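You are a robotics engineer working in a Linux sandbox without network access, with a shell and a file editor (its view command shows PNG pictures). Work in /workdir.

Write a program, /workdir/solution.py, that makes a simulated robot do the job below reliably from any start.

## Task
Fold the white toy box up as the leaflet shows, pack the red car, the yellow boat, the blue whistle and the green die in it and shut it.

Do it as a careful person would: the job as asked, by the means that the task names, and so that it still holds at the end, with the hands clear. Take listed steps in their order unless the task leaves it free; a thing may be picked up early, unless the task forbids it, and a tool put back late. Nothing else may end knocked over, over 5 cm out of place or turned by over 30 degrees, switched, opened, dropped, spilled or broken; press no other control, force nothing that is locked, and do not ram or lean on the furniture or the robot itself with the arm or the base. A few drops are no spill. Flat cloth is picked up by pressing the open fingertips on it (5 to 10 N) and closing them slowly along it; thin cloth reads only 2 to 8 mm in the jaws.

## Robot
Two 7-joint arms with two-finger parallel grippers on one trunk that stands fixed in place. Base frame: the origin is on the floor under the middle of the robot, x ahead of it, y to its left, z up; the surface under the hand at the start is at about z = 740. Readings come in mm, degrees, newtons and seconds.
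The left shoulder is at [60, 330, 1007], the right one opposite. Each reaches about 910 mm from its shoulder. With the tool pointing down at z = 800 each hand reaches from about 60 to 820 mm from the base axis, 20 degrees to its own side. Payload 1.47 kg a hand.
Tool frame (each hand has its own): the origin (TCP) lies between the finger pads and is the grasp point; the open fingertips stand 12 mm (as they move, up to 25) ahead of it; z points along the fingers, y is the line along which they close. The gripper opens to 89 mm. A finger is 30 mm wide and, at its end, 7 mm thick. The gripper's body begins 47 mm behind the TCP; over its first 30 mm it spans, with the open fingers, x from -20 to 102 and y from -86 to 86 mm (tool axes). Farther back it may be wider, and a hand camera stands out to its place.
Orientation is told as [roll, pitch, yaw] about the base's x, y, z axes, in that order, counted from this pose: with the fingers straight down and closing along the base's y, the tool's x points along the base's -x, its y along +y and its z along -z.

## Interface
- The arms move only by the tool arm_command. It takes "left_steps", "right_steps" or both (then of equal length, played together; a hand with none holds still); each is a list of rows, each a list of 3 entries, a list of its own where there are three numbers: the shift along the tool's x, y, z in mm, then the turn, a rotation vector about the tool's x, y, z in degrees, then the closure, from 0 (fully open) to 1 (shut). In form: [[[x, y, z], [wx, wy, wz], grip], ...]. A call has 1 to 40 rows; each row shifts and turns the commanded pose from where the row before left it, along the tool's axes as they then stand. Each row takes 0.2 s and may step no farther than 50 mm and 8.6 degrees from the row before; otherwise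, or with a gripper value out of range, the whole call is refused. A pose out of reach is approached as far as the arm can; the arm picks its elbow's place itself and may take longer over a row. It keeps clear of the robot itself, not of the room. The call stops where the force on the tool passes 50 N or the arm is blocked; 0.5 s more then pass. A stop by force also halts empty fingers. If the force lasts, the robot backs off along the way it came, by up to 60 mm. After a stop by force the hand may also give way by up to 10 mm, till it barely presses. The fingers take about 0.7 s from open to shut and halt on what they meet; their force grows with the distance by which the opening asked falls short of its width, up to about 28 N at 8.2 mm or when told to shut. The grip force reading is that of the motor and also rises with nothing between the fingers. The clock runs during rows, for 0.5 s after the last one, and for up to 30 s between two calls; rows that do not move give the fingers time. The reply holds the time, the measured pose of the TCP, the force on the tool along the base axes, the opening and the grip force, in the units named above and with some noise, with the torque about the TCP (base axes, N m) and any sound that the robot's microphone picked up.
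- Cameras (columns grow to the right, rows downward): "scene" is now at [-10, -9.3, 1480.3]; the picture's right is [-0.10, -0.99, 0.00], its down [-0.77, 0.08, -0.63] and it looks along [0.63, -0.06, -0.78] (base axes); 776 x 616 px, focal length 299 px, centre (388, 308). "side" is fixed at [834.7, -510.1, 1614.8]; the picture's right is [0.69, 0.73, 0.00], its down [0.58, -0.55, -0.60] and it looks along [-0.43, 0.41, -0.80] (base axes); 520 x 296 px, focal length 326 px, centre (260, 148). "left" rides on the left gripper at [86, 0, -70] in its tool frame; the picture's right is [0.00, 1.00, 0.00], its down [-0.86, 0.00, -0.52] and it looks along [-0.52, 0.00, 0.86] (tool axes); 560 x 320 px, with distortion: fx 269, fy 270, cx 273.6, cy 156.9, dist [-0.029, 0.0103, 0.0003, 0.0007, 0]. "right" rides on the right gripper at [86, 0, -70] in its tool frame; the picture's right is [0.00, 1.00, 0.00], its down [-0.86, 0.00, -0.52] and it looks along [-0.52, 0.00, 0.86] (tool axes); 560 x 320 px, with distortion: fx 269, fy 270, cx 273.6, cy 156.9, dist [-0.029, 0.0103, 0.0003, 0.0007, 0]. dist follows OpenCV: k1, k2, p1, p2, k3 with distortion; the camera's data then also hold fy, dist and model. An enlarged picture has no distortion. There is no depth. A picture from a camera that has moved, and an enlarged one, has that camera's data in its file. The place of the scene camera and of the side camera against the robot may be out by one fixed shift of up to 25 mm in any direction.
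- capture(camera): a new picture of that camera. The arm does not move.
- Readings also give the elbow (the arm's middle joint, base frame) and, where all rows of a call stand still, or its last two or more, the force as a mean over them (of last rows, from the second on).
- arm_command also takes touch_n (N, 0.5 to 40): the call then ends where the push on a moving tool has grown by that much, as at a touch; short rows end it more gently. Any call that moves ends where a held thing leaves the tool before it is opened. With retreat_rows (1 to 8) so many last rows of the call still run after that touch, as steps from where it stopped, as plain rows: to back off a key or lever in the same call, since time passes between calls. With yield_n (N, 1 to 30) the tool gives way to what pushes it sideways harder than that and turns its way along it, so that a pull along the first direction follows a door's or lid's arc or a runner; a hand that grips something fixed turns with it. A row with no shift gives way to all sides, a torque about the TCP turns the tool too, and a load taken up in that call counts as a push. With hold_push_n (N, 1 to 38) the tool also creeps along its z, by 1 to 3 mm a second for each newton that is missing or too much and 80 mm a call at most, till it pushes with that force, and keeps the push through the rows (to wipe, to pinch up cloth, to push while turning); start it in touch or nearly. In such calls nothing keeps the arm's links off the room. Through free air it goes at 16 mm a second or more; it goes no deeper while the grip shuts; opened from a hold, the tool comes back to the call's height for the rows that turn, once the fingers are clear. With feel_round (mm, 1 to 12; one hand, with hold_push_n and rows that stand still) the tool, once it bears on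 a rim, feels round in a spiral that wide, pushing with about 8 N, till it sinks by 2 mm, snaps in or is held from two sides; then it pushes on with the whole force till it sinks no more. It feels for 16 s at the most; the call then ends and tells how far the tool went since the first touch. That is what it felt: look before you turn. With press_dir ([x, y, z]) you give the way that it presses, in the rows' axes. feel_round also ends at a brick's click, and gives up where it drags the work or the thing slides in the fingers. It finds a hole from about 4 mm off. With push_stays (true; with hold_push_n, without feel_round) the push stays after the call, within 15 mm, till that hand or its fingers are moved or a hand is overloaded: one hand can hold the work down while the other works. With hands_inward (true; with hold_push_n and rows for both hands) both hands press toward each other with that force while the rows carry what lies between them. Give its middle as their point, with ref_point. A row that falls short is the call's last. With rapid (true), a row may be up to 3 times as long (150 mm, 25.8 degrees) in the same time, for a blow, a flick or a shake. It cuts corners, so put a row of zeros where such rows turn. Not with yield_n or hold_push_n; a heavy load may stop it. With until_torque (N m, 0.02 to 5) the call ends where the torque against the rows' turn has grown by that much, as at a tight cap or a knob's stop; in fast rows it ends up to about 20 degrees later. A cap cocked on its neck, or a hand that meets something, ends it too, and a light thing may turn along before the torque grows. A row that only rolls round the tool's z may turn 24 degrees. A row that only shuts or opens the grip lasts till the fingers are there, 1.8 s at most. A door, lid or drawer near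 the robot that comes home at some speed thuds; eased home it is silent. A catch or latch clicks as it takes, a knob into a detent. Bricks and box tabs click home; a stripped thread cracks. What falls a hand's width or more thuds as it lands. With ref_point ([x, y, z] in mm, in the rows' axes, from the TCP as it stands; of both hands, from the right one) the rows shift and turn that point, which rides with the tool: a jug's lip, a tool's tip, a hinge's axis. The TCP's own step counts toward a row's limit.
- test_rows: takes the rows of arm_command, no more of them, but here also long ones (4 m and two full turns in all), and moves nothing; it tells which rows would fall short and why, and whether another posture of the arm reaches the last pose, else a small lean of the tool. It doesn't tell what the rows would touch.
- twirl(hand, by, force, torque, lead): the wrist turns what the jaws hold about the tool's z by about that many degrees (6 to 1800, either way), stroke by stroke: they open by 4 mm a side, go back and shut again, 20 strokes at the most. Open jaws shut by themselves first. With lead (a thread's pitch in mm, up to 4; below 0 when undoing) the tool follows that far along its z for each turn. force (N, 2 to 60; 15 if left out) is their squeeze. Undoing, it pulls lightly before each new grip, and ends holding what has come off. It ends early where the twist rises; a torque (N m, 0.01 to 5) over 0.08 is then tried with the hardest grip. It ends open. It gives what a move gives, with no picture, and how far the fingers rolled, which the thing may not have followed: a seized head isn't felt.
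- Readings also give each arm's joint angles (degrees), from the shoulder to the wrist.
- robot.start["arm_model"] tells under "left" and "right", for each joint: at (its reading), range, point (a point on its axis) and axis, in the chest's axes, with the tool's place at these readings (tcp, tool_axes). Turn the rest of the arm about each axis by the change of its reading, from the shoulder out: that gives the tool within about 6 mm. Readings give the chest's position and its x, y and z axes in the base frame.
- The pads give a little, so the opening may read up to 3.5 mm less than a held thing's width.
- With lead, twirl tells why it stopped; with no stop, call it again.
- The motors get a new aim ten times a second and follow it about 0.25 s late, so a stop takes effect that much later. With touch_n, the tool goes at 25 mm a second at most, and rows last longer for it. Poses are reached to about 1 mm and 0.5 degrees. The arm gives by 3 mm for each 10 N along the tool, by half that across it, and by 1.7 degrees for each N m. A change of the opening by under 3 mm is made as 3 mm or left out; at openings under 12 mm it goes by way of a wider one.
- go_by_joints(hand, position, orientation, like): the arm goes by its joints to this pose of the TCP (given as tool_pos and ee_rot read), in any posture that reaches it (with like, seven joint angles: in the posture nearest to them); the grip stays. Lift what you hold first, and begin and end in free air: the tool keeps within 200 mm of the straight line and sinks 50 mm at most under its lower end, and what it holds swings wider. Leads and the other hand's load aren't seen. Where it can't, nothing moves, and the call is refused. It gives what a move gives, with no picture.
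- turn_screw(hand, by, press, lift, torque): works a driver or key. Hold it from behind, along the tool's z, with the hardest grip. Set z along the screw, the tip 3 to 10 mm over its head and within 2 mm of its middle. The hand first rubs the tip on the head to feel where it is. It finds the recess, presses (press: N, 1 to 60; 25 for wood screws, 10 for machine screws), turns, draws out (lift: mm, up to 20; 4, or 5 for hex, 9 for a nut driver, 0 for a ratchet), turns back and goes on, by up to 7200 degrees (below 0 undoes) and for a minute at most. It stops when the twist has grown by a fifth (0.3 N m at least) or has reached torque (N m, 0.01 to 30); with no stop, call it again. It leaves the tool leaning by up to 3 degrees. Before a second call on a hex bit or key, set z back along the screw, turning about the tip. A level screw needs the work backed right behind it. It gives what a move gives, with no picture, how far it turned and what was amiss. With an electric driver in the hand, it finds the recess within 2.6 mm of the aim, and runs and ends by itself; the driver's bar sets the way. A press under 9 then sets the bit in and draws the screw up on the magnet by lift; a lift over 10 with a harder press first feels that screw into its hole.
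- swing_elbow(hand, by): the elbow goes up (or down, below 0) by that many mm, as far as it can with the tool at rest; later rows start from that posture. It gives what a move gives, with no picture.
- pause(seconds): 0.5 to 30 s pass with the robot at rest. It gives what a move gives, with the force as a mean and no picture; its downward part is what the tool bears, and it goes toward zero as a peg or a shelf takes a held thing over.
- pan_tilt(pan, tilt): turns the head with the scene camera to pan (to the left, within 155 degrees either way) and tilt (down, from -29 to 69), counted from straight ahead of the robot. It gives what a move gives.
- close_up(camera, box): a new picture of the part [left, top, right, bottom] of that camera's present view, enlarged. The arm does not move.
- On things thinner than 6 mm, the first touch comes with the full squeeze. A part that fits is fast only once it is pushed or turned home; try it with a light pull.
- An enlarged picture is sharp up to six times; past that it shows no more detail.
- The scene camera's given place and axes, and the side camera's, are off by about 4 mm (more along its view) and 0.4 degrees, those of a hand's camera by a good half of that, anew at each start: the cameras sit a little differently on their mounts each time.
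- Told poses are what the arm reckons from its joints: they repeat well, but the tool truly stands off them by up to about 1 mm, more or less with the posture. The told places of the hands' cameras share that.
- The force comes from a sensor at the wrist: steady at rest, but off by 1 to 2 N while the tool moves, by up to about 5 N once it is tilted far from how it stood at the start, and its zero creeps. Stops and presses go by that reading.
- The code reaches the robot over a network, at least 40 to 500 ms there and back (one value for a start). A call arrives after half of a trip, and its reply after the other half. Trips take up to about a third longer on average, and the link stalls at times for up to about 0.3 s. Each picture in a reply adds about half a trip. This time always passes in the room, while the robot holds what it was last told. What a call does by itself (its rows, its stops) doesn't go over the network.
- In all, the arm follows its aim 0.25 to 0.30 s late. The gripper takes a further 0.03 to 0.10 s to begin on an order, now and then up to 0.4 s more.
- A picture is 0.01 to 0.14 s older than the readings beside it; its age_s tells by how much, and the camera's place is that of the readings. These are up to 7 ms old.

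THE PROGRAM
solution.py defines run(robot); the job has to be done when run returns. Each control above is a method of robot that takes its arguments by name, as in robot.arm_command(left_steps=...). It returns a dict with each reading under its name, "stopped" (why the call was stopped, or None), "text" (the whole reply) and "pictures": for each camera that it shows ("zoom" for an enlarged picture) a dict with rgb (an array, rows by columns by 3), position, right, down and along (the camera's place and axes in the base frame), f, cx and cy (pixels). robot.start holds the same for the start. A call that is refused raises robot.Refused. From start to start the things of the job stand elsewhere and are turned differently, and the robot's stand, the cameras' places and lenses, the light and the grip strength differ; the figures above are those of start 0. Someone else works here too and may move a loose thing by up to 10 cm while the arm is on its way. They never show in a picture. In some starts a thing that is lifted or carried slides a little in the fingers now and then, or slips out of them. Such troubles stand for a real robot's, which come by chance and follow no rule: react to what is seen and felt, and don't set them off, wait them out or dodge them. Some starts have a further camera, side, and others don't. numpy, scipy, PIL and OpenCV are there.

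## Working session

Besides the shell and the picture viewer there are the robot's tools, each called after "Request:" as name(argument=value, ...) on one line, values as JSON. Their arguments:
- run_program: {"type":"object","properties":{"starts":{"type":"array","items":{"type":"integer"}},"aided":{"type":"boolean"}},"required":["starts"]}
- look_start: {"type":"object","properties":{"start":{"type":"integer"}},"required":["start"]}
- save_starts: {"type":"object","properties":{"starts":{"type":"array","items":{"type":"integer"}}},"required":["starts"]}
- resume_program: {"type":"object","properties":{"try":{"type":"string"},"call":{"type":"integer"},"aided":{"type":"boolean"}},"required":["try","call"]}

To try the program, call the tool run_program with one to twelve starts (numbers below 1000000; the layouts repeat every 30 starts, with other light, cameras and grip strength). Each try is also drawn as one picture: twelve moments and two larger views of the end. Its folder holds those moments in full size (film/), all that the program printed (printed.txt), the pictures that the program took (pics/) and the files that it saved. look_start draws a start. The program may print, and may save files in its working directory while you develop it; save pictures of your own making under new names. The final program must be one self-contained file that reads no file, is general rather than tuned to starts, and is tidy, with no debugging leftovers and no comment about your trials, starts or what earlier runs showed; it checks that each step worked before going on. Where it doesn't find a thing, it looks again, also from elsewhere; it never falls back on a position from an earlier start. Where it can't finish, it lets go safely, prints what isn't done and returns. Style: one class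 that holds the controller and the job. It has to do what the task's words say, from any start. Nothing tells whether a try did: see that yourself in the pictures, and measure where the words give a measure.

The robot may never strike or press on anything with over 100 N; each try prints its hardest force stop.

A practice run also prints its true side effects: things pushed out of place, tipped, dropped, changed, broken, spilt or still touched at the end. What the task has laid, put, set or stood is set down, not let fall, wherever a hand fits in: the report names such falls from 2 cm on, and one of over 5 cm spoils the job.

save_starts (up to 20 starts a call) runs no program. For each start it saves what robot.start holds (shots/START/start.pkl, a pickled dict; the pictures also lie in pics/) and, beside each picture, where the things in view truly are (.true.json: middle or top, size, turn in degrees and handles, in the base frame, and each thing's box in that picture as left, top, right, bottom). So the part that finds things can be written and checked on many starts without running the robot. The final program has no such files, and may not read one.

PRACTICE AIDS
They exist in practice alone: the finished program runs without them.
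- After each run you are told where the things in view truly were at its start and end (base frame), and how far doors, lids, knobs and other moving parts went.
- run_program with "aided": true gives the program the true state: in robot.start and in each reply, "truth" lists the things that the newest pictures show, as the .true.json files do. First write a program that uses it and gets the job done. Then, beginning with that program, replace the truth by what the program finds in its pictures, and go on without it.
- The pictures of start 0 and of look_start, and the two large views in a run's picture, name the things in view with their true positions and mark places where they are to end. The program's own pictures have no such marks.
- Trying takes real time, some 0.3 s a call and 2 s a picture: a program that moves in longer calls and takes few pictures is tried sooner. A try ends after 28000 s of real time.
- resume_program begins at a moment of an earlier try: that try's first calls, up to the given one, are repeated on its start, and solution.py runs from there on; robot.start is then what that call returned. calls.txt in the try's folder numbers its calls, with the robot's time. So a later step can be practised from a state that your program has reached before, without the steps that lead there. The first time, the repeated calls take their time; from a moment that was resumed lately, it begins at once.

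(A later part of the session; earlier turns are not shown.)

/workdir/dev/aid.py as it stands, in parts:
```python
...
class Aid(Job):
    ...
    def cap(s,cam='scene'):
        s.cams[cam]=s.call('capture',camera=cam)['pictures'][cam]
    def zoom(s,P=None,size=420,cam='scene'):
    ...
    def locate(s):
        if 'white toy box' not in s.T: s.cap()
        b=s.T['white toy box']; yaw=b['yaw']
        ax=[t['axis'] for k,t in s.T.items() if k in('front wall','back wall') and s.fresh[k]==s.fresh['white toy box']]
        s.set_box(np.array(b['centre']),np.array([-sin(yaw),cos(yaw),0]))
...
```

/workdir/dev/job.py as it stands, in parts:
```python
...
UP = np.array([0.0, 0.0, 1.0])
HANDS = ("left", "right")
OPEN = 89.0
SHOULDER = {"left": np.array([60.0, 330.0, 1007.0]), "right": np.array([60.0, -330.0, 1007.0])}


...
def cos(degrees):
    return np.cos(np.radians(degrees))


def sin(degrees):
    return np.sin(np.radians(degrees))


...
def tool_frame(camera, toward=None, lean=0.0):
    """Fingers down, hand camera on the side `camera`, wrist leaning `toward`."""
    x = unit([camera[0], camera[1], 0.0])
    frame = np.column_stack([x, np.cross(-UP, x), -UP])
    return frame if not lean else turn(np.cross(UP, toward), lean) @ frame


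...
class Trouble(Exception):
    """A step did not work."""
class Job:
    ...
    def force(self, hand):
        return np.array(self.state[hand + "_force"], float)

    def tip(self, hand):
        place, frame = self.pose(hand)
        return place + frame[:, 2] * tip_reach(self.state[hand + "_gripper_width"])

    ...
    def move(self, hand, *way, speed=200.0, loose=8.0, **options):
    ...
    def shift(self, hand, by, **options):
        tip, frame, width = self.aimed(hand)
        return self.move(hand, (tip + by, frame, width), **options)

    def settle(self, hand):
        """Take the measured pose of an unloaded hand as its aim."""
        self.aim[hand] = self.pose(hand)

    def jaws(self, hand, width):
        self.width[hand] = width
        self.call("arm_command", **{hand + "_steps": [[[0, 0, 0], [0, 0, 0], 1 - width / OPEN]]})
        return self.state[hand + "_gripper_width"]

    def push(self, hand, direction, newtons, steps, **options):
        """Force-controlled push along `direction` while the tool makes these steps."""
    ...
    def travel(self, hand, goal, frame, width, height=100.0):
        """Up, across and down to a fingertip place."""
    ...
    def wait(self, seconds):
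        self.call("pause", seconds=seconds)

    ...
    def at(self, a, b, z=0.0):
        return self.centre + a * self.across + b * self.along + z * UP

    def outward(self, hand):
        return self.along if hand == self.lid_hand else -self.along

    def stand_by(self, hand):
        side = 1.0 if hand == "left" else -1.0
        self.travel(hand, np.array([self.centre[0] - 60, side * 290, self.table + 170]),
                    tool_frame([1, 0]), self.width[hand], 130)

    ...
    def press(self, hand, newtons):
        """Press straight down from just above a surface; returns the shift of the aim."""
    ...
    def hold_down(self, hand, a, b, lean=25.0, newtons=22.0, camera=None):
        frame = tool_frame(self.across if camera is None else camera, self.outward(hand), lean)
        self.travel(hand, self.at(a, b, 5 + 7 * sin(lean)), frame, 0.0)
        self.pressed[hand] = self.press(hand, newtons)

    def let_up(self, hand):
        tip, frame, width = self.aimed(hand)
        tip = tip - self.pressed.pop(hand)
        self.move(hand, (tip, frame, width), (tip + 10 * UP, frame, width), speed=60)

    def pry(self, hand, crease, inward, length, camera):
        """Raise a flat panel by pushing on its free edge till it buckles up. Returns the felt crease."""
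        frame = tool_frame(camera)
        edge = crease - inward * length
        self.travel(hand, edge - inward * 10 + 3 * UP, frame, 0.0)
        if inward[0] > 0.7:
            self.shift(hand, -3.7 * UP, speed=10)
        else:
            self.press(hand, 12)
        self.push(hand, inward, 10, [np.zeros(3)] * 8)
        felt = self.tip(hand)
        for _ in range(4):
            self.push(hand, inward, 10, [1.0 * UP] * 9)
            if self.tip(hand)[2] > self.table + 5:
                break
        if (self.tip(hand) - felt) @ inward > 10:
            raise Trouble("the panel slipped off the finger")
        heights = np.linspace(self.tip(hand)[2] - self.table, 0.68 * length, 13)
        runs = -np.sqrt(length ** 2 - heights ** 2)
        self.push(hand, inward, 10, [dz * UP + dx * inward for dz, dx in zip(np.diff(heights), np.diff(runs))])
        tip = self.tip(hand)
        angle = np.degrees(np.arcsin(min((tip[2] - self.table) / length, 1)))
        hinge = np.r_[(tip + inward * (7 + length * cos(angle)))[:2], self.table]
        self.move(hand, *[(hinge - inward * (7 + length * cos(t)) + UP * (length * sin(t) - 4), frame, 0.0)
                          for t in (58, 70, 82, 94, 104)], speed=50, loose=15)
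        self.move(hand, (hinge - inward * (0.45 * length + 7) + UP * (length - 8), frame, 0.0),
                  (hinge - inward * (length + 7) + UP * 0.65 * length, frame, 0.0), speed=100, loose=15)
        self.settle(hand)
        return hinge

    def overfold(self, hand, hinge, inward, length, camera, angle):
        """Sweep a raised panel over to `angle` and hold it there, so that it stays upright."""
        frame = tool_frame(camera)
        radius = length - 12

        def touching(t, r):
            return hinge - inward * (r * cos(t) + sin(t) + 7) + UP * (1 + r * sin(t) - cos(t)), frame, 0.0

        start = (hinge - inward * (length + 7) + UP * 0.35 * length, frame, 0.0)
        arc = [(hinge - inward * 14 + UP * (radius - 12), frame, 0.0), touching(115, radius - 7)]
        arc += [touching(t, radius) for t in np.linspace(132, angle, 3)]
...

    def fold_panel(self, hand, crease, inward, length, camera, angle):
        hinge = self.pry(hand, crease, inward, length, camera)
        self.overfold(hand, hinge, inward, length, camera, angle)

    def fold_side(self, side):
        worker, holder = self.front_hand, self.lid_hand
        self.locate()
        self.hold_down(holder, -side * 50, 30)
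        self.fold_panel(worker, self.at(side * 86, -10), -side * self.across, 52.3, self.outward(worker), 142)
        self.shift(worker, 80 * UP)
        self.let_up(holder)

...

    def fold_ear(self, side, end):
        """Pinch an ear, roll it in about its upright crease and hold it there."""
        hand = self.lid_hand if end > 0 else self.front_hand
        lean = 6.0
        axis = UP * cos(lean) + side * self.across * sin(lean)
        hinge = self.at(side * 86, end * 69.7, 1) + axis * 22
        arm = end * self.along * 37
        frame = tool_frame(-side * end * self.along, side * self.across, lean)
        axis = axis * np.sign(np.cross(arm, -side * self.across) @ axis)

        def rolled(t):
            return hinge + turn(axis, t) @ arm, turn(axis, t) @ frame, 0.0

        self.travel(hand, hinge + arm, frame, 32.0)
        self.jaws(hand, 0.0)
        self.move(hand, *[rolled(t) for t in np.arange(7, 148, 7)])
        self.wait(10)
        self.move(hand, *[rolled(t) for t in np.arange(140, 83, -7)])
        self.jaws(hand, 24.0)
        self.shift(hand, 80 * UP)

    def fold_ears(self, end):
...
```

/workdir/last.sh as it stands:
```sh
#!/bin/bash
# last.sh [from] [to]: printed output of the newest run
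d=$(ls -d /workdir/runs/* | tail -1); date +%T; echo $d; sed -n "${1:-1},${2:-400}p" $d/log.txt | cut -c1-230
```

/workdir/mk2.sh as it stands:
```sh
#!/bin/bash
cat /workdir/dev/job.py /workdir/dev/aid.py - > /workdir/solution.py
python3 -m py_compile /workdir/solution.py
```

```bash
cd /workdir && for r in 020_start0 020_start1 021_start1; do echo == $r; cat runs/$r/log.txt runs/$r/printed.txt 2>/dev/null | cut -c1-200 | head -24; done; echo; head -30 runs/019_start1/printed.txt | cut -c1-200
```

```text
== 020_start0
[9.8, -19.0, 0.8, 130.6, 0.4, 68.6, 10.2]
[10.1, -19.2, 0.5, 130.8, 0.1, 68.3, 10.5]
start                  q [ 10 -19   0 131   0  68  10] elbow [  14 -338 1301] 8s
down centre            q [ 18  13  11 108  -3  59  31] elbow [ 167 -284 1281] 10s
wait                   q [ 18  13  11 109  -3  59  31] elbow [ 166 -284 1281] 12s
zero row               q [ 18  13  11 109  -3  59  31] elbow [ 166 -284 1281] 12s
az -90                 q [ 26  12   2 109   0  58 119] elbow [ 162 -277 1282] 16s
near                   q [ 31 -11   8 136   2  54 127] elbow [  53 -326 1305] 17s
far                    q [ 22  39   1  69   0  72 113] elbow [ 269 -245 1202] 20s
az 0                   q [ 14  13  16 109  -4  59  32] elbow [ 168 -289 1281] 23s
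lean 25                q [ -4   3   9 124  30  54 -13] elbow [ 126 -326 1297] 25s
11 26s swing_elbow r[ 46.1 149.1 159.7] w0 L[-1  0  0] R[0 0 0]  box[565 -50 741] 146/0  [('right hand out of reach, approached as far as the arm can', 'row 1')]
swing up               q [ -4   3   9 124  30  54 -13] elbow [ 126 -326 1297] 26s
up 10                  q [ -4   2   9 123  30  57 -13] elbow [ 124 -327 1298] 27s
lean 40 az -90         q [ -6   3   3 123  30  59  70] elbow [ 129 -335 1297] 30s
az 90 lean 40          q [ -16    7    6  122   43   66 -124] elbow [ 147 -349 1291] 36s
az 90                  q [  9  11  19 111  -4  58 -61] elbow [ 162 -297 1285] 39s
home                   q [ -2 -20  11 129   4  71   6] elbow [  10 -318 1300] 43s
== 020_start1
[7.8, -19.1, 2.5, 130.8, 1.0, 68.4, 9.7]
[9.8, -19.2, 0.9, 130.9, 0.2, 68.3, 10.6]
start                  q [ 10 -19   1 131   0  68  11] elbow [  14 -337 1301] 8s
down centre            q [ 18  12  11 109  -3  59  30] elbow [ 164 -285 1282] 11s
wait                   q [ 18  12  11 109  -3  59  30] elbow [ 165 -285 1282] 13s
zero row               q [ 18  13  11 109  -3  59  31] elbow [ 165 -285 1282] 15s
az -90                 q [ 26  12   3 109  -1  59 119] elbow [ 162 -278 1282] 18s
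near                   q [ 31 -11   8 136   2  55 127] elbow [  52 -326 1305] 20s
far                    q [ 22  39   2  69  -1  72 113] elbow [ 268 -245 1203] 23s
az 0                   q [ 13  13  17 109  -4  59  32] elbow [ 167 -289 1282] 26s
lean 25                q [ -4   3   9 124  31  55 -14] elbow [ 127 -327 1297] 28s
11 29s swing_elbow r[-32.2 272.7 161. ] w0 L[0 0 0] R[1 0 0]  box[557  73 741] 179/0  [('right hand out of reach, approached as far as the arm can', 'row 1')]
swing up               q [ -4   3   9 124  31  55 -14] elbow [ 127 -327 1297] 29s
up 10                  q [ -4   2   9 124  30  56 -12] elbow [ 122 -326 1298] 30s
lean 40 az -90         q [ -7   3   4 124  29  59  71] elbow [ 127 -335 1297] 34s
az 90 lean 40          q [ -16    7    6  122   43   66 -123] elbow [ 147 -349 1291] 40s
az 90                  q [  9  11  19 111  -4  59 -60] elbow [ 163 -297 1285] 42s
home                   q [ -2 -20  11 128   4  71   7] elbow [  10 -318 1300] 46s
== 021_start1
1 5s go_by_joints l[-130.7 -184.5  249.5] w89 e-4 L[0 0 0] R[0 0 0]  box[557  73 741] 179/0  
[8.0, -19.5, 2.4, 131.1, 1.0, 68.1, 9.8]
2 8s go_by_joints r[-121.4  335.9  248.6] w89 e-1 L[0 0 0] R[1 0 0]    
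[10.3, -18.9, 0.4, 130.6, 0.1, 68.6, 10.4]
3 12s r[51.9 29.   9.7] w0 e16 L[0 0 0] R[1 0 0]    
4 14s r[51.2 30.   2.9] w0 e17 L[0 0 0] R[ 0 -1 14]    
5 15s r[51.3 30.   2.6] w0 e18 L[0 0 0] R[-2 -1 21]    
6 19s l[-152.6  -10.4    2.6] w0 e31 L[0 0 0] R[-2 -1 21]    
7 20s l[-153.7  -10.8   -1.1] w0 e32 L[-4  0  2] R[-2 -1 21]    
8 23s l[-153.6  -10.8   -1.3] w0 e33 L[-10   0   5] R[-1 -1 20]    
9 26s l[-135.2  -10.9    7.7] w0 e32 L[0 0 0] R[-2 -2 21]    
lution.py", line 274, in fold_side
    self.fold_panel(worker, self.at(side * 86, -10), -side * self.across, 52.3, self.outward(worker), 142)
    ~~~~~~~~~~~~~~~^^^^^^^^^^^^^^^^^^^^^^^^^^^^^^^^^^^^^^^^^^^^^^^^^^^^^^^^^^^^^^^^^^^^^^^^^^^^^^^^^^^^^^^
  File "solution.py", line 267, in fold_panel
    hinge = self.pry(hand, crease, inward, length, camera)
  File "solution.py", line 236, in pry
    raise Trouble("the panel slipped off the finger")
<run_path>.Trouble: the panel slipped off the finger

ANGLES Rs=0.0 Ls=0.1 fw=-0.0 top=-0.0 in=-0.0 bw=0.1 lid=-0.1 flap=0.0 Lw=0.0 Rw=0.0 Lfe=-0.0 Rfe=-0.0 Lbe=0.1 Rbe=0.1

ANGLES Rs=0.0 Ls=0.1 fw=-0.0 top=-0.0 in=-0.0 bw=0.1 lid=-0.1 flap=0.0 Lw=0.0 Rw=0.0 Lfe=-0.0 Rfe=-0.0 Lbe=0.1 Rbe=0.1


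1 5s go_by_joints l[-130.4 -184.5  249.3] w89 L[0 0 0] R[0 0 0]  box[557  73 741] 179/0  
[7.8, -19.1, 2.5, 130.8, 1.0, 68.4, 9.7]
2 8s go_by_joints r[-121.7  335.7  248.6] w89 L[0 0 0] R[0 0 0]    
[9.8, -19.2, 0.9, 130.9, 0.2, 68.3, 10.6]
3 12s r[50.1 28.1 10.6] w0 L[0 0 0] R[1 0 0]    
4 14s r[52.3 26.8  2.5] w0 L[0 0 0] R[-6 -5 21]  box[560  74 741] 179/0  
5 16s r[52.4 26.7  2.6] w0 L[0 0 0] R[-2 -1 20]    
6 20s l[-152.5   -9.8    4.9] w0 L[0 0 0] R[-2 -2 22]    
7 22s l[-152.6  -10.3    0. ] w0 L[-1  0  1] R[-2 -2 22]   stopped in row 5 (left hand): the force on the tool changed by as much 
8 23s l[-154.    -9.9   -2.4] w0 L[-5  0  3] R[-2 -1 21]    
9 26s l[-154.   -10.    -2.8] w0 L[-9  0  4] R[-2 -1 21]    
10 30s l[-122.3  -11.1   11.2] w0 L[0 0 0] R[-2 -2 22]  box[560  75 741] 179/0  
11 33s l[-51.3 -10.9  34.9] w0 L[0 0 0] R[-2 -1 22]    
12 36s l[  0.  -11.1  47.1] w0 L[0 0 0] R[-2 -2 22]    
13 38s l[-64.8 -10.6  34.2] w0 L[0 0 0] R[-2 -1 21]    
14 42s l[ 18.3 -10.3  27.5] w0 L[-3  0  2] R[ 0  0 20]    
15 53s pause L[-2  1  2] R[ 0 -1 22]    
16 55s l[-64.7 -11.   18.3] w0 L[0 0 0] R[-1 -1 22]    
17 57s l[-64.3 -11.6  97. ] w0 L[0 0 0] R[-1 -1 22]    
18 58s r[47.4 30.8  5. ] w0 L[0 0 0] R[1 0 0]  box[558  73 741] 179/0  
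19 63s r[-53.  363.1 170.7] w0 L[0 0 0] R[ 0 -1  0]    
20 65s l[-88.2  -0.3  20.7] w36 L[0 0 0] R[0 0 0]    
21 66s l[-88.1  -0.3  20.6] w0 L[0 0 0] R[0 0 0]    
22 68s l[-131.4   -9.7   20.8] w0 L[0 0 0] R[1 0 0]    
23 70s l[-131.1   -9.8   20.9] w36 L[0 0 0] R[0 0 0]    
24 71s l[-132.2  -10.5  101.2] w36 L[0 0 0] R[1 0 0]    
25 75s r[-49.7  30.3   9.7] w0 L[0 0 0] R[1 0 0]    
26 78s r[-47.6  28.4   2.4] w0 L[0 0 0] R[-6 -6 22]  box[560  74 741] 179/0  
27 79s r[-47.4  28.4   2.5] w0 L[0 0 0] R[-2 -2 22]  box[560  75 741] 179/0  
28 83s l[151.8 -10.8   4.5] w0 L[ 0  0 -1] R[-2 -2 22]  box[561  75 741] 179/0  
```

```bash
cd /workdir && ./mk2.sh <<'EOF'
def probe(j,name,h,edge,inward,frame,width,front,pre,dz=0.):
    j.travel(h, edge-inward*(front+3)+(3+dz)*UP, frame, width,40)
    j.press(h,pre)
    print(name)
    for i in range(11):
        j.shift(h,inward*1.0,speed=10,loose=30)
        t=j.tip(h); F=j.force(h)
        print('   gap %.1f z %.1f Fh %.1f Fv %.1f'%((edge-t)@inward-front,t[2]-740-dz,-F@inward,F[2]))
        if -F@inward>12: break
    j.shift(h,-inward*6,speed=20,loose=30)
    j.shift(h,UP*25,speed=60,loose=30); j.settle(h)
def body(j):
    j.cap(); j.locate(); j.verbose=False
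    h='left'; inward=-j.across; edge=j.at(138.3,-10)
    probe(j,'A',h,edge,inward,tool_frame([0,1]),0.,7,8)
    probe(j,'C narrow',h,edge,inward,tool_frame([1,0]),0.,15,3)
    probe(j,'F narrow lean',h,edge,inward,tool_frame([1,0],inward,12),0.,15,3,3.1)
    probe(j,'E back lean',h,edge,inward,tool_frame([0,1],inward,10),0.,7,3,1.2)
    probe(j,'D pad',h,edge,inward,tool_frame([0,1],-inward,4),40.,-20,3,1.8)
EOF
```

```text
(no output)
```

Request:
resume_program(try="022_start1", call=28, aided=true)

```text
start 1: the program ran to its end; ended at 179 s after 80 calls; force stops 0; side effects: order box is still touched; picture: runs/024_start1/film.png
truly, at the start (base frame, mm): white toy box middle [557.0, 73.0, 741.0], turned 179.0 degrees; red car middle [514.0, 417.0, 749.0], turned -73.0 degrees; white toy box inside top [557.0, 72.0, 742.0], turned 179.0 degrees; yellow boat middle [820.0, -345.0, 750.0], turned -41.0 degrees; blue whistle middle [647.0, -408.0, 748.0], turned -94.0 degrees; green die middle [678.0, 366.0, 750.0], turned 95.0 degrees; white toy box inner wall middle [561.0, 227.0, 741.0], turned to -0.0 degrees (shut 90.0, open 0.0); white toy box right front ear middle [448.0, 174.0, 741.0], turned to -0.0 degrees (shut 90.0, open 0.0); white toy box wall top middle [560.0, 199.0, 741.0], turned to -0.0 degrees (shut 90.0, open 0.0); white toy box front wall middle [559.0, 171.0, 741.0], turned to -0.0 degrees (shut 90.0, open 0.0); white toy box right lid wing middle [450.0, -121.0, 741.0], turned to 0.0 degrees (shut 90.0, open 0.0); white toy box lid flap middle [550.0, -210.0, 741.0], turned to 0.0 degrees (shut 90.0, open 0.0); white toy box right side middle [445.0, 75.0, 741.0], turned to -0.0 degrees (shut 90.0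, open 0.0); white toy box left front ear middle [671.0, 169.0, 741.0], turned to -0.0 degrees (shut 90.0, open 0.0); white toy box lid middle [552.0, -120.0, 741.0], turned to 0.0 degrees (shut 90.0, open 0.0); white toy box right back ear middle [443.0, -22.0, 741.0], turned to 0.0 degrees (shut 90.0, open 0.0)
truly, at the end (base frame, mm): white toy box middle [518.0, 86.0, 741.0], turned -179.0 degrees; red car middle [514.0, 417.0, 749.0], turned -73.0 degrees; white toy box inside top [518.0, 85.0, 742.0], turned -179.0 degrees; yellow boat middle [820.0, -345.0, 750.0], turned -41.0 degrees; blue whistle middle [647.0, -408.0, 748.0], turned -94.0 degrees; green die middle [678.0, 366.0, 750.0], turned 95.0 degrees; white toy box left side middle [630.0, 88.0, 741.0], turned to -0.0 degrees (shut 90.0, open 0.0); white toy box right side middle [429.0, 84.0, 767.0], turned to 82.8 degrees (shut 90.0, open 0.0); white toy box right back ear middle [431.0, -13.0, 766.0], turned to -0.8 degrees (shut 90.0, open 0.0); white toy box back wall middle [520.0, -12.0, 741.0], turned to 0.2 degrees (shut 90.0, open 0.0); white toy box left front ear middle [628.0, 187.0, 741.0], turned to 0.0 degrees (shut 90.0, open 0.0); white toy box left back ear middle [632.0, -9.0, 741.0], turned to 0.2 degrees (shut 90.0, open 0.0); white toy box right front ear middle [426.0, 183.0, 767.0], turned to -0.8 degrees (shut 90.0, open 0.0); white toy box front wall middle [516.0, 184.0, 741.0], turned to -0.0 degrees (shut 90.0, open 0.0); white toy box lid middle [522.0, -107.0, 741.0], turned to -0.2 degrees (shut 90.0, open 0.0); white toy box right lid wing middle [420.0, -112.0, 741.0], turned to 0.0 degrees (shut 90.0, open 0.0)
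truly, parts that move: white toy box inner wall turns from 90 (shut) to 0 (open) degrees: -0 at the start, -0 to -0 on the way, -0 at the end; white toy box right front ear turns from 90 (shut) to 0 (open) degrees: -0 at the start, -0.8 to -0 on the way, -0.8 at the end; white toy box wall top turns from 90 (shut) to 0 (open) degrees: -0 at the start, -0 to -0 on the way, -0 at the end; white toy box front wall turns from 90 (shut) to 0 (open) degrees: -0 at the start, -0 to -0 on the way, -0 at the end; white toy box right lid wing turns from 90 (shut) to 0 (open) degrees: 0 at the start, 0 to 0 on the way, 0 at the end; white toy box lid flap turns from 90 (shut) to 0 (open) degrees: 0 at the start, 0 to 0 on the way, 0 at the end; white toy box right side turns from 90 (shut) to 0 (open) degrees: -0 at the start, -0 to 82.8 on the way, 82.8 at the end; white toy box left front ear turns from 90 (shut) to 0 (open) degrees: -0 at the start, -0 to -0 on the way, 0 at the end
   gap -6.4 z 1.6 Fh 1.5 Fv 5.3
ANGLES Rs=82.8 Ls=-0.0 fw=-0.0 top=-0.0 in=-0.0 bw=0.2 lid=-0.2 Rw=0.0 Lfe=0.0 Rfe=-0.8 Lbe=0.2 Rbe=-0.8
```

```bash
cd /workdir && ./last.sh
```

```text
09:35:22
/workdir/runs/024_start1
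1 75s capture L[0 0 0] R[-1  0 21] Rs=83 box[520  84 741] 180/0  [('taken', '')]
A
   gap 3.2 z -0.1 Fh 0.9 Fv 7.7
   gap 3.3 z -0.1 Fh 3.2 Fv 6.8
   gap 2.7 z -0.2 Fh 3.7 Fv 6.6
   gap 1.8 z -0.3 Fh 4.0 Fv 6.5
   gap 0.7 z 0.0 Fh 4.0 Fv 6.5
   gap 0.1 z -0.1 Fh 3.9 Fv 6.3
   gap -0.6 z -0.1 Fh 3.8 Fv 6.1
   gap -1.9 z 0.0 Fh 3.8 Fv 6.2
   gap -2.6 z 0.5 Fh 4.0 Fv 7.0
   gap -3.2 z 0.8 Fh 4.9 Fv 7.9
   gap -4.0 z 1.1 Fh 4.5 Fv 7.6
C narrow
   gap 2.7 z -0.1 Fh 1.5 Fv 3.1
   gap 1.7 z 0.1 Fh 1.8 Fv 3.0
   gap 0.2 z 0.2 Fh 1.8 Fv 2.9
   gap -0.2 z 0.1 Fh 3.5 Fv 2.2
   gap -0.2 z 0.1 Fh 4.7 Fv 1.5
   gap -0.3 z 0.2 Fh 6.3 Fv 0.7
   gap -0.8 z 0.1 Fh 7.6 Fv 0.4
   gap -0.9 z 0.1 Fh 7.5 Fv 1.6
   gap -1.1 z 0.1 Fh 9.2 Fv 1.3
   gap -1.6 z 0.3 Fh 10.2 Fv 0.8
   gap -2.0 z 0.3 Fh 10.5 Fv 0.7
34 120s swing_elbow l[150.4 -10.5  22.8] w0 e23 L[0 0 0] R[-3 -1 22]  box[519  85 741] -180/0  [('left hand out of reach, approached as far as the arm can', 'row 1')]
F narrow lean
   gap 3.0 z -0.3 Fh -0.2 Fv 3.7
   gap 2.1 z 0.0 Fh 1.5 Fv 3.1
   gap 0.9 z 0.0 Fh 1.7 Fv 3.2
   gap 0.4 z 0.0 Fh 1.9 Fv 3.2
   gap -0.7 z -0.1 Fh 1.7 Fv 3.1
   gap -1.6 z -0.2 Fh 1.9 Fv 2.8
   gap -1.7 z -0.1 Fh 4.9 Fv 1.3
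   gap -1.8 z -0.1 Fh 4.7 Fv 1.2
   gap -1.9 z -0.1 Fh 6.5 Fv 0.6
   gap -2.2 z 0.1 Fh 8.3 Fv 0.2
   gap -2.8 z 0.4 Fh 9.4 Fv 0.5
E back lean
   gap 2.5 z -0.6 Fh 0.3 Fv 3.8
   gap 2.2 z -0.6 Fh 1.7 Fv 3.2
   gap 0.5 z -0.8 Fh 0.9 Fv 3.8
   gap -0.5 z -0.7 Fh 1.3 Fv 2.6
   gap -1.9 z -0.5 Fh 1.4 Fv 2.7
   gap -2.8 z -0.5 Fh 2.7 Fv 2.2
   gap -2.9 z -0.5 Fh 3.9 Fv 1.7
   gap -3.0 z -0.5 Fh 6.3 Fv 1.0
   gap -3.2 z -0.5 Fh 6.9 Fv 0.5
   gap -3.8 z -0.5 Fh 8.8 Fv 0.1
   gap -4.3 z 0.0 Fh 9.7 Fv 0.1
D pad
   gap 3.3 z -0.0 Fh 1.1 Fv 2.5
   gap 2.1 z 0.1 Fh 1.5 Fv 2.6
   gap 1.4 z 0.1 Fh 1.5 Fv 2.7
   gap -0.2 z 0.2 Fh 1.8 Fv 2.7
   gap -1.4 z 0.2 Fh 1.8 Fv 3.2
   gap -1.7 z 0.2 Fh 1.7 Fv 3.1
   gap -2.9 z 0.2 Fh 1.7 Fv 2.9
   gap -4.0 z 1.1 Fh 1.3 Fv 4.1
   gap -4.2 z 1.3 Fh 2.0 Fv 3.8
   gap -4.9 z 1.7 Fh 2.1 Fv 3.6
   gap -6.4 z 1.6 Fh 1.5 Fv 5.3
ANGLES Rs=82.8 Ls=-0.0 fw=-0.0 top=-0.0 in=-0.0 bw=0.2 lid=-0.2 Rw=0.0 Lfe=0.0 Rfe=-0.8 Lbe=0.2 Rbe=-0.8
```

```bash
cd /workdir && python3 - <<'EOF'
s=open('dev/job.py').read()
a=s.index('    def pry('); b=s.index('    def fold_panel(')
s=s[:a]+'''    def pry(self, hand, crease, inward, length, camera):
        """Raise a flat panel by pushing on its free edge till it buckles up. Returns the felt crease."""
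        frame = tool_frame(camera)
        edge = crease - inward * (length + FINGER)
        self.travel(hand, edge - inward * 4 + 3 * UP, frame, 0.0)
        self.press(hand, 3)
        self.push(hand, inward, 7, [np.zeros(3)] * 8)
        felt = self.tip(hand)
        for _ in range(4):
            self.push(hand, inward, 7, [1.2 * UP] * 8)
            if self.tip(hand)[2] > self.table + 5:
                break
        if (self.tip(hand) - felt) @ inward > 10:
            raise Trouble("the panel slipped off the finger")
        heights = np.linspace(self.tip(hand)[2] - self.table, 0.68 * length, 13)
        runs = -np.sqrt(length ** 2 - heights ** 2)
        self.push(hand, inward, 7, [dz * UP + dx * inward for dz, dx in zip(np.diff(heights), np.diff(runs))])
        tip = self.tip(hand)
        angle = np.degrees(np.arcsin(min((tip[2] - self.table) / length, 1)))
        hinge = np.r_[(tip + inward * (FINGER + length * cos(angle)))[:2], self.table]
        self.move(hand, *[(hinge - inward * (FINGER + length * cos(t)) + UP * (length * sin(t) - 4), frame, 0.0)
                          for t in (58, 70, 82, 94, 104)], speed=50, loose=15)
        self.move(hand, (hinge - inward * (0.45 * length + FINGER) + UP * (length - 8), frame, 0.0),
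                  (hinge - inward * (length + FINGER) + UP * 0.65 * length, frame, 0.0), speed=100, loose=15)
        self.settle(hand)
        return hinge

    def overfold(self, hand, hinge, inward, length, camera, angle):
        """Sweep a raised panel over to `angle` and hold it there, so that it stays upright."""
        frame = tool_frame(camera)
        radius = length - 12

        def touching(t, r):
            return hinge - inward * (r * cos(t) + sin(t) + FINGER) + UP * (1 + r * sin(t) - cos(t)), frame, 0.0

        start = (hinge - inward * (length + FINGER) + UP * 0.35 * length, frame, 0.0)
        arc = [(hinge - inward * (FINGER + 7) + UP * (radius - 12), frame, 0.0), touching(115, radius - 7)]
        arc += [touching(t, radius) for t in np.linspace(132, angle, 3)]
        self.move(hand, start, *arc, speed=60)
        self.shift(hand, arc[-1][0] - self.tip(hand), speed=20)
        self.wait(8)
        self.move(hand, *arc[-2::-1], start, speed=80)

'''+s[b:]
s=s.replace("OPEN = 89.0\n","OPEN = 89.0\nFINGER = 15.0\n")
s=s.replace("self.hold_down(holder, -side * 50, 30)","self.hold_down(holder, -side * 50, 40)")
s=s.replace("self.at(side * 86, -10), -side * self.across, 52.3, self.outward(worker), 142)","self.at(side * 86, -20), -side * self.across, 52.3, self.across, 142)")
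open('dev/job.py','w').write(s)
EOF
./mk2.sh <<'EOF'
def body(j):
    j.cap(); j.locate()
    j.fold_side(1); j.zoom()
    j.fold_ears(-1); j.zoom()
    j.fold_ears(1); j.zoom()
EOF
```

```text
(no output)
```

Request:
resume_program(try="022_start1", call=25, aided=true)

```text
start 1: the program ran to its end; ended at 132 s after 26 calls; force stops 0; side effects: order box lid is still touched; order box right front ear is still touched; picture: runs/025_start1/film.png
truly, at the start (base frame, mm): white toy box middle [557.0, 73.0, 741.0], turned 179.0 degrees; red car middle [514.0, 417.0, 749.0], turned -73.0 degrees; white toy box inside top [557.0, 72.0, 742.0], turned 179.0 degrees; yellow boat middle [820.0, -345.0, 750.0], turned -41.0 degrees; blue whistle middle [647.0, -408.0, 748.0], turned -94.0 degrees; green die middle [678.0, 366.0, 750.0], turned 95.0 degrees; white toy box inner wall middle [561.0, 227.0, 741.0], turned to -0.0 degrees (shut 90.0, open 0.0); white toy box right front ear middle [448.0, 174.0, 741.0], turned to -0.0 degrees (shut 90.0, open 0.0); white toy box wall top middle [560.0, 199.0, 741.0], turned to -0.0 degrees (shut 90.0, open 0.0); white toy box front wall middle [559.0, 171.0, 741.0], turned to -0.0 degrees (shut 90.0, open 0.0); white toy box right lid wing middle [450.0, -121.0, 741.0], turned to 0.0 degrees (shut 90.0, open 0.0); white toy box lid flap middle [550.0, -210.0, 741.0], turned to 0.0 degrees (shut 90.0, open 0.0); white toy box right side middle [445.0, 75.0, 741.0], turned to -0.0 degrees (shut 90.0, open 0.0); white toy box left front ear middle [671.0, 169.0, 741.0], turned to -0.0 degrees (shut 90.0, open 0.0); white toy box lid middle [552.0, -120.0, 741.0], turned to 0.0 degrees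 (shut 90.0, open 0.0); white toy box right back ear middle [443.0, -22.0, 741.0], turned to 0.0 degrees (shut 90.0, open 0.0)
truly, at the end (base frame, mm): white toy box middle [520.0, 85.0, 743.0], turned -179.0 degrees; red car middle [514.0, 417.0, 749.0], turned -73.0 degrees; white toy box inside top [520.0, 83.0, 744.0], turned -179.0 degrees; yellow boat middle [820.0, -345.0, 750.0], turned -41.0 degrees; blue whistle middle [647.0, -408.0, 748.0], turned -94.0 degrees; green die middle [678.0, 366.0, 750.0], turned 95.0 degrees; white toy box right front ear middle [459.0, 154.0, 773.0], turned to 89.2 degrees (shut 90.0, open 0.0); white toy box lid middle [522.0, -108.0, 741.0], turned to 0.7 degrees (shut 90.0, open 0.0); white toy box back wall middle [521.0, -14.0, 741.0], turned to 0.1 degrees (shut 90.0, open 0.0); white toy box front wall middle [519.0, 183.0, 744.0], turned to 0.0 degrees (shut 90.0, open 0.0); white toy box right side middle [431.0, 83.0, 769.0], turned to 83.1 degrees (shut 90.0, open 0.0); white toy box wall top middle [519.0, 211.0, 744.0], turned to -0.0 degrees (shut 90.0, open 0.0); white toy box right back ear middle [432.0, -14.0, 767.0], turned to -0.8 degrees (shut 90.0, open 0.0); white toy box right lid wing middle [419.0, -113.0, 741.0], turned to 0.2 degrees (shut 90.0, open 0.0); white toy box inner wall middle [519.0, 239.0, 745.0], turned to -0.0 degrees (shut 90.0, open 0.0); white toy box left back ear middle [610.0, -12.0, 767.0], turned to -0.9 degrees (shut 90.0, open 0.0)
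truly, parts that move: white toy box inner wall turns from 90 (shut) to 0 (open) degrees: -0 at the start, -0 to -0 on the way, -0 at the end; white toy box right front ear turns from 90 (shut) to 0 (open) degrees: -0 at the start, -8.5 to 89.3 on the way, 89.2 at the end; white toy box wall top turns from 90 (shut) to 0 (open) degrees: -0 at the start, -0 to -0 on the way, -0 at the end; white toy box front wall turns from 90 (shut) to 0 (open) degrees: -0 at the start, -0 to -0 on the way, 0 at the end; white toy box right lid wing turns from 90 (shut) to 0 (open) degrees: 0 at the start, 0 to 0.2 on the way, 0.2 at the end; white toy box lid flap turns from 90 (shut) to 0 (open) degrees: 0 at the start, 0 to 0 on the way, 0 at the end; white toy box right side turns from 90 (shut) to 0 (open) degrees: -0 at the start, -0 to 141.9 on the way, 83.1 at the end; white toy box left front ear turns from 90 (shut) to 0 (open) degrees: -0 at the start, -9.8 to -0 on the way, -1 at the end

ANGLES Rs=83.1 Ls=84.4 fw=0.0 top=-0.0 in=-0.0 bw=0.1 lid=0.7 flap=0.0 Lw=0.1 Rw=0.2 Lfe=-1.0 Rfe=89.2 Lbe=-0.9 Rbe=-0.8
```

```bash
cd /workdir && ./last.sh
```

```text
09:41:00
/workdir/runs/025_start1
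1 68s capture L[0 0 0] R[ 0 -1  0] Rs=83 box[520  84 741] 180/0  [('taken', '')]
2 73s r[-52.3  40.1   8.3] w0 e20 L[0 0 0] R[ 1 -1  0]    
3 75s r[-53.1  40.1   2.9] w0 e23 L[0 0 0] R[-1  0 15]    
4 76s r[-53.1  40.2   2.7] w0 e24 L[0 0 0] R[-2  0 22]    
5 80s l[157.8 -18.7   2.8] w0 e54 L[0 0 0] R[-2  0 22]    
6 81s l[157.7 -18.7   0. ] w0 e55 L[-1  0  3] R[-2  0 22]    
7 84s l[152.5 -20.6   0.1] w0 e56 L[8 0 0] R[-3 -1 23]  box[520  85 741] -180/0  
8 86s l[151.4 -21.2   8.4] w0 e56 L[6 1 0] R[-3 -1 23] Ls=10   
9 90s l[137.7 -20.9  36.1] w0 e57 L[4 1 1] R[-2 -1 22] Ls=44 box[519  85 741] -180/0  
10 92s l[ 85.5 -19.4  46.3] w0 e61 L[2 0 0] R[-2  0 22] Ls=109   
11 94s l[150.5 -18.3  33.5] w0 e52 L[0 0 0] R[-3 -1 23] Ls=54 box[520  85 741] -180/0  
12 97s l[ 70.2 -21.3  28.1] w0 e63 L[3 0 2] R[-2 -1 22] Ls=139 Lbe=-2 Lfe=-2   
13 98s l[ 69.3 -21.6  26.9] w0 e63 L[3 1 3] R[-2  0 22] Ls=142 Lbe=-7 Lfe=-7   
14 107s pause L[3 1 2] R[-2 -1 22] Ls=142 Lbe=-10 Lfe=-10   
15 110s l[151.9 -21.4  18.2] w0 e54 L[0 0 0] R[-2 -1 22] Ls=84 Lbe=-1 Lfe=-1   
16 111s l[152.4 -22.   99. ] w0 e48 L[0 0 0] R[-2 -1 22]    
17 113s r[-52.9  40.6  18. ] w0 e18 L[0 0 0] R[0 0 0]  box[519  84 741] -180/0  
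19 116s l[ -59.8 -206.2  169.1] w0 e-27 L[0 0 0] R[1 0 0]    
20 119s r[ -2.7 150.6   7.3] w0 e10 L[0 0 0] R[0 0 0]    
21 121s r[ -2.7 150.8   3.2] w0 e8 L[0 0 0] R[-1  0 10]    
22 122s r[ -2.8 150.7   2.8] w0 e8 L[0 0 0] R[-2 -1 15]    
23 126s l[ -87.8 -106.9   21.9] w32 e35 L[0 0 0] R[-2 -1 16]    
24 127s l[ -87.9 -106.8   22. ] w2 e34 L[0 0 0] R[-2 -1 15] Rs=84 box[520  84 741] -180/0  
25 132s l[-51.1 -69.4  28.6] w2 e93 L[0 0 0] R[0 0 4] Rfe=89 box[520  85 743] -179/1 stopped in row 14 (left hand): the arm was blocked (forearm on somethi [('the left forearm leant on something, up to 59 N', ''), ('hardest press 

  File "solution.py", line 312, in fold_ear
    self.move(hand, *[rolled(t) for t in np.arange(7, 148, 7)])
    ~~~~~~~~~^^^^^^^^^^^^^^^^^^^^^^^^^^^^^^^^^^^^^^^^^^^^^^^^^^
  File "solution.py", line 117, in move
    raise Trouble("the %s hand did not get there: %s" % (hand, reply["stopped"] or "%.0f mm short" % miss))
<run_path>.Trouble: the left hand did not get there: stopped in row 14 (left hand): the arm was blocked (forearm on something outside); the commanded pose is now the measured one

ANGLES Rs=83.1 Ls=84.4 fw=0.0 top=-0.0 in=-0.0 bw=0.1 lid=0.7 flap=0.0 Lw=0.1 Rw=0.2 Lfe=-1.0 Rfe=89.2 Lbe=-0.9 Rbe=-0.8
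```

```bash
cd /workdir && ls runs/025_start1/film runs/025_start1/pics; tail -3 runs/025_start1/calls.txt | cut -c1-600
```

```text
runs/025_start1/film:
00_0s.png
01_14s.png
02_27s.png
03_40s.png
04_56s.png
05_68s.png
06_69s.png
07_80s.png
08_92s.png
09_107s.png
10_119s.png
11_132s.png

runs/025_start1/pics:
037_scene.json
037_scene.png
060_zoom.json
060_zoom.png
071_zoom.json
071_zoom.png
49 126.9 s arm_command
50 131.7 s arm_command
51 132.0 s close_up
```

View /workdir/runs/025_start1/film.png

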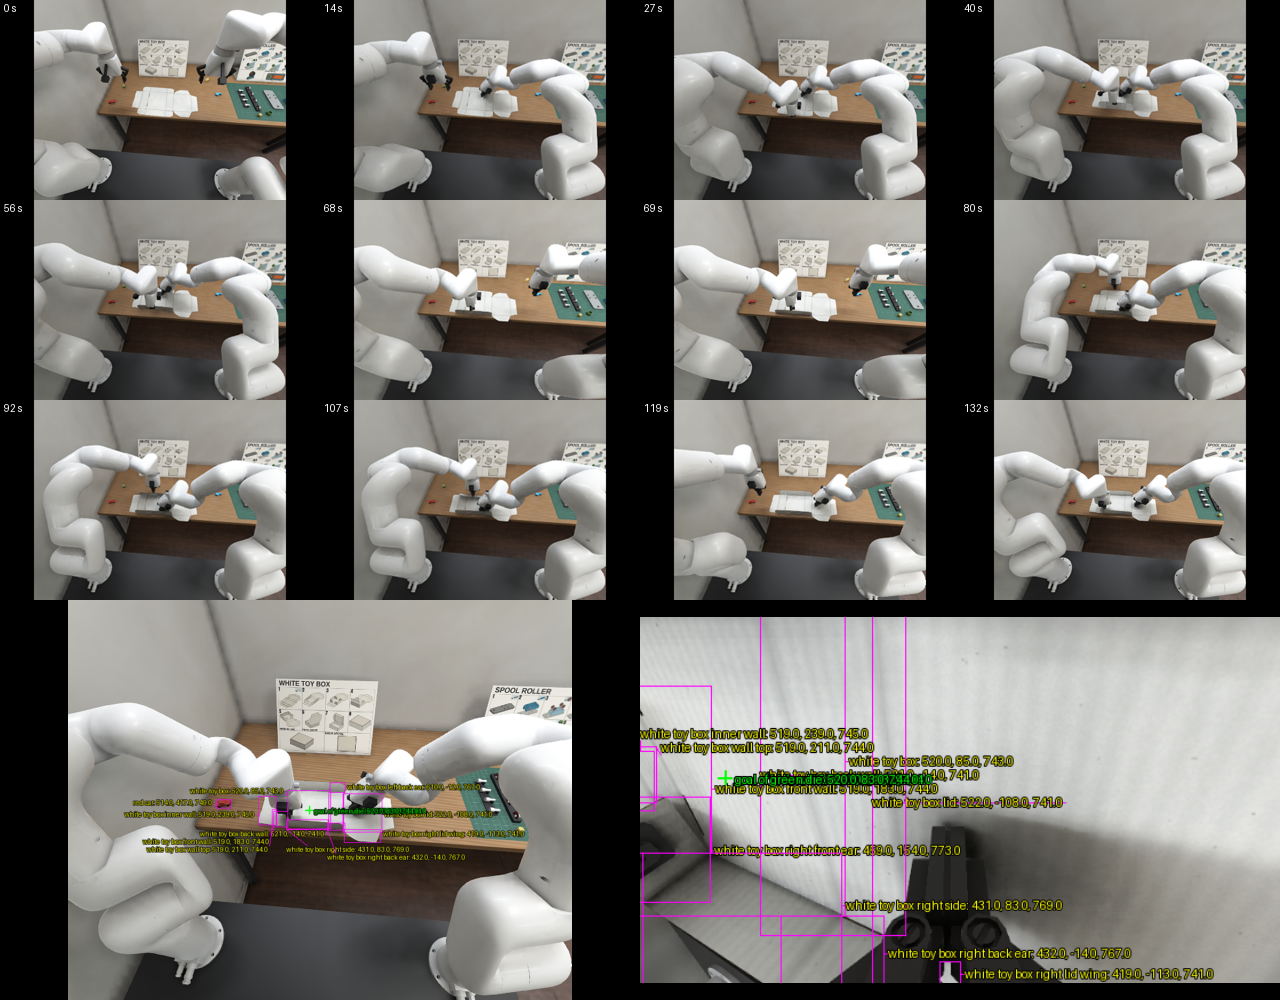

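```bash
cd /workdir && python3 - <<'EOF'
s=open('dev/job.py').read()
a=s.index('    def fold_ear(')
s=s[:a]+'''    def fold_ear(self, hand, side, end):
        """Sweep an ear in about its upright crease and hold it there."""
        frame = tool_frame(self.across)

        def touching(t):
            a, b = 89 - 38 * sin(t) + 16 * cos(t), 69.7 + 38 * cos(t) + 16 * sin(t)
            return self.at(side * a, end * b, 20), frame, 0.0

        self.travel(hand, *touching(-16))
        self.move(hand, *[touching(t) for t in np.linspace(0, 150, 11)], speed=70)
        self.wait(8)
        self.move(hand, *[touching(t) for t in (130, 110, 90, 68)], speed=100)
        self.shift(hand, 60 * UP)

    def fold_ears(self, end):
        holder = self.front_hand if end > 0 else self.lid_hand
        worker = self.lid_hand if end > 0 else self.front_hand
        self.locate()
        self.stand_by(worker)
        self.hold_down(holder, 0, -end * 45, lean=20)
        for side in (-1, 1):
            self.fold_ear(worker, side, end)
        self.let_up(holder)

    def front_point(self, out, z):
        return self.at(0, -72 - out, z)

    def raise_front(self):
        hand = self.front_hand
        frame = tool_frame(-self.along)
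        self.catch_edge(hand, self.front_point(108, 0), self.along, frame)
        self.lift_edge(hand, self.along, 56, 32)
        way = [(86, 45), (66, 58), (45, 62), (25, 50), (1, 35)]
        self.move(hand, *[(self.front_point(out + FINGER, z), frame, 0.0) for out, z in way], speed=40, loose=15)
        self.wait(5)
        self.move(hand, (self.front_point(75 + FINGER, 35), frame, 0.0), speed=80)

    def roll_over(self):
        hand = self.front_hand

        def straddle(out, z, lean, width):
            frame = tool_frame(self.across, -self.along, lean)
            gap = frame[:, 1] * np.sign(frame[:, 1] @ -self.along)
            return self.front_point(out, z) + gap * width / 2, frame, width

        self.travel(hand, *straddle(75, 75, 25, 50))
        for p in [(10, 70, 25, 50), (-28, 62, 25, 50), (-30, 52, 25, 38), (-30, 38, 12, 34), (-28, 22, 0, 30), (-20, 14, 0, 22)]:
            self.move(hand, straddle(*p), speed=40)
        self.zoom()
        self.jaws(hand, 0.0)
        self.wait(1)
        self.jaws(hand, 24.0)
        self.shift(hand, 80 * UP)

    def fold_front(self):
        self.locate()
        self.stand_by(self.front_hand)
        self.hold_down(self.lid_hand, 0, 48)
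        self.raise_front()
        self.zoom()
        self.roll_over()
        self.let_up(self.lid_hand)
'''
a=s.index('    def pry('); b=s.index('        tip = self.tip(hand)\n        angle = ')
s=s[:a]+'''    def catch_edge(self, hand, edge, inward, frame):
        """Push on the free edge of a flat panel and rise with it till it is off the table."""
        self.travel(hand, edge - inward * (FINGER + 4) + 3 * UP, frame, 0.0)
        self.press(hand, 3)
        self.push(hand, inward, 7, [np.zeros(3)] * 8)
        felt = self.tip(hand)
        for _ in range(4):
            self.push(hand, inward, 7, [1.2 * UP] * 8)
            if self.tip(hand)[2] > self.table + 5:
                break
        if (self.tip(hand) - felt) @ inward > 10:
            raise Trouble("the panel slipped off the finger")

    def lift_edge(self, hand, inward, length, height):
        heights = np.linspace(self.tip(hand)[2] - self.table, height, 13)
        runs = -np.sqrt(length ** 2 - heights ** 2)
        self.push(hand, inward, 7, [dz * UP + dx * inward for dz, dx in zip(np.diff(heights), np.diff(runs))])

    def pry(self, hand, crease, inward, length, camera):
        """Raise a flat panel by pushing on its free edge till it buckles up. Returns the felt crease."""
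        frame = tool_frame(camera)
        self.catch_edge(hand, crease - inward * length, inward, frame)
        self.lift_edge(hand, inward, length, 0.68 * length)
'''+s[b:]
open('dev/job.py','w').write(s)
EOF
./mk2.sh <<'EOF'
def body(j):
    j.cap(); j.locate()
    j.fold_ears(-1); j.zoom()
    j.fold_ears(1); j.zoom()
    j.fold_front(); j.stand_by('left'); j.zoom()
EOF
```

```text
(no output)
```

Request:
resume_program(try="025_start1", call=42, aided=true)

```text
start 1: the program ran to its end; ended at 250 s after 50 calls; force stops 0; side effects: order box is still touched; picture: runs/026_start1/film.png
truly, at the start (base frame, mm): white toy box middle [557.0, 73.0, 741.0], turned 179.0 degrees; red car middle [514.0, 417.0, 749.0], turned -73.0 degrees; white toy box inside top [557.0, 72.0, 742.0], turned 179.0 degrees; yellow boat middle [820.0, -345.0, 750.0], turned -41.0 degrees; blue whistle middle [647.0, -408.0, 748.0], turned -94.0 degrees; green die middle [678.0, 366.0, 750.0], turned 95.0 degrees; white toy box inner wall middle [561.0, 227.0, 741.0], turned to -0.0 degrees (shut 90.0, open 0.0); white toy box right front ear middle [448.0, 174.0, 741.0], turned to -0.0 degrees (shut 90.0, open 0.0); white toy box wall top middle [560.0, 199.0, 741.0], turned to -0.0 degrees (shut 90.0, open 0.0); white toy box front wall middle [559.0, 171.0, 741.0], turned to -0.0 degrees (shut 90.0, open 0.0); white toy box right lid wing middle [450.0, -121.0, 741.0], turned to 0.0 degrees (shut 90.0, open 0.0); white toy box lid flap middle [550.0, -210.0, 741.0], turned to 0.0 degrees (shut 90.0, open 0.0); white toy box right side middle [445.0, 75.0, 741.0], turned to -0.0 degrees (shut 90.0, open 0.0); white toy box left front ear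 middle [671.0, 169.0, 741.0], turned to -0.0 degrees (shut 90.0, open 0.0); white toy box lid middle [552.0, -120.0, 741.0], turned to 0.0 degrees (shut 90.0, open 0.0); white toy box right back ear middle [443.0, -22.0, 741.0], turned to 0.0 degrees (shut 90.0, open 0.0)
truly, at the end (base frame, mm): white toy box middle [519.0, 85.0, 741.0], turned -179.0 degrees; red car middle [514.0, 417.0, 749.0], turned -73.0 degrees; white toy box inside top [519.0, 84.0, 742.0], turned -179.0 degrees; yellow boat middle [820.0, -345.0, 750.0], turned -41.0 degrees; blue whistle middle [647.0, -408.0, 748.0], turned -94.0 degrees; white toy box back wall middle [520.0, -13.0, 741.0], turned to 0.0 degrees (shut 90.0, open 0.0); white toy box right back ear middle [456.0, 14.0, 772.0], turned to 88.6 degrees (shut 90.0, open 0.0); white toy box left back ear middle [584.0, 15.0, 772.0], turned to 87.7 degrees (shut 90.0, open 0.0); white toy box inner wall middle [518.0, 213.0, 771.0], turned to 7.2 degrees (shut 90.0, open 0.0); white toy box right side middle [428.0, 84.0, 767.0], turned to 78.6 degrees (shut 90.0, open 0.0); white toy box left side middle [611.0, 86.0, 766.0], turned to 77.5 degrees (shut 90.0, open 0.0); white toy box wall top middle [518.0, 209.0, 743.0], turned to 76.1 degrees (shut 90.0, open 0.0); white toy box front wall middle [518.0, 183.0, 741.0], turned to 0.0 degrees (shut 90.0, open 0.0); white toy box lid middle [521.0, -108.0, 741.0], turned to -0.0 degrees (shut 90.0, open 0.0); white toy box right front ear middle [456.0, 154.0, 772.0], turned to 88.9 degrees (shut 90.0, open 0.0); white toy box left front ear middle [582.0, 155.0, 772.0], turned to 89.4 degrees (shut 90.0, open 0.0)
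truly, parts that move: white toy box inner wall turns from 90 (shut) to 0 (open) degrees: -0 at the start, -0 to 15.1 on the way, 7.2 at the end; white toy box right front ear turns from 90 (shut) to 0 (open) degrees: -0 at the start, -0.8 to 150.7 on the way, 88.9 at the end; white toy box wall top turns from 90 (shut) to 0 (open) degrees: -0 at the start, -0 to 130.2 on the way, 76.1 at the end; white toy box front wall turns from 90 (shut) to 0 (open) degrees: -0 at the start, -0.1 to 4.6 on the way, 0 at the end; white toy box right lid wing turns from 90 (shut) to 0 (open) degrees: 0 at the start, 0 to 0 on the way, 0 at the end; white toy box lid flap turns from 90 (shut) to 0 (open) degrees: 0 at the start, 0 to 0 on the way, 0 at the end; white toy box right side turns from 90 (shut) to 0 (open) degrees: -0 at the start, -0 to 82.8 on the way, 78.6 at the end; white toy box left front ear turns from 90 (shut) to 0 (open) degrees: -0 at the start, -9.8 to 151.3 on the way, 89.4 at the end
50 249s close_up L[0 0 0] R[ 0 -2  2]  box[519  85 741] -179/0  [('4.34 times; it has an f, cx and cy of its own', '')]
ANGLES Rs=78.6 Ls=77.5 fw=0.0 top=76.1 in=7.2 bw=0.0 lid=-0.0 flap=0.0 Lw=0.1 Rw=0.0 Lfe=89.4 Rfe=88.9 Lbe=87.7 Rbe=88.6
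```

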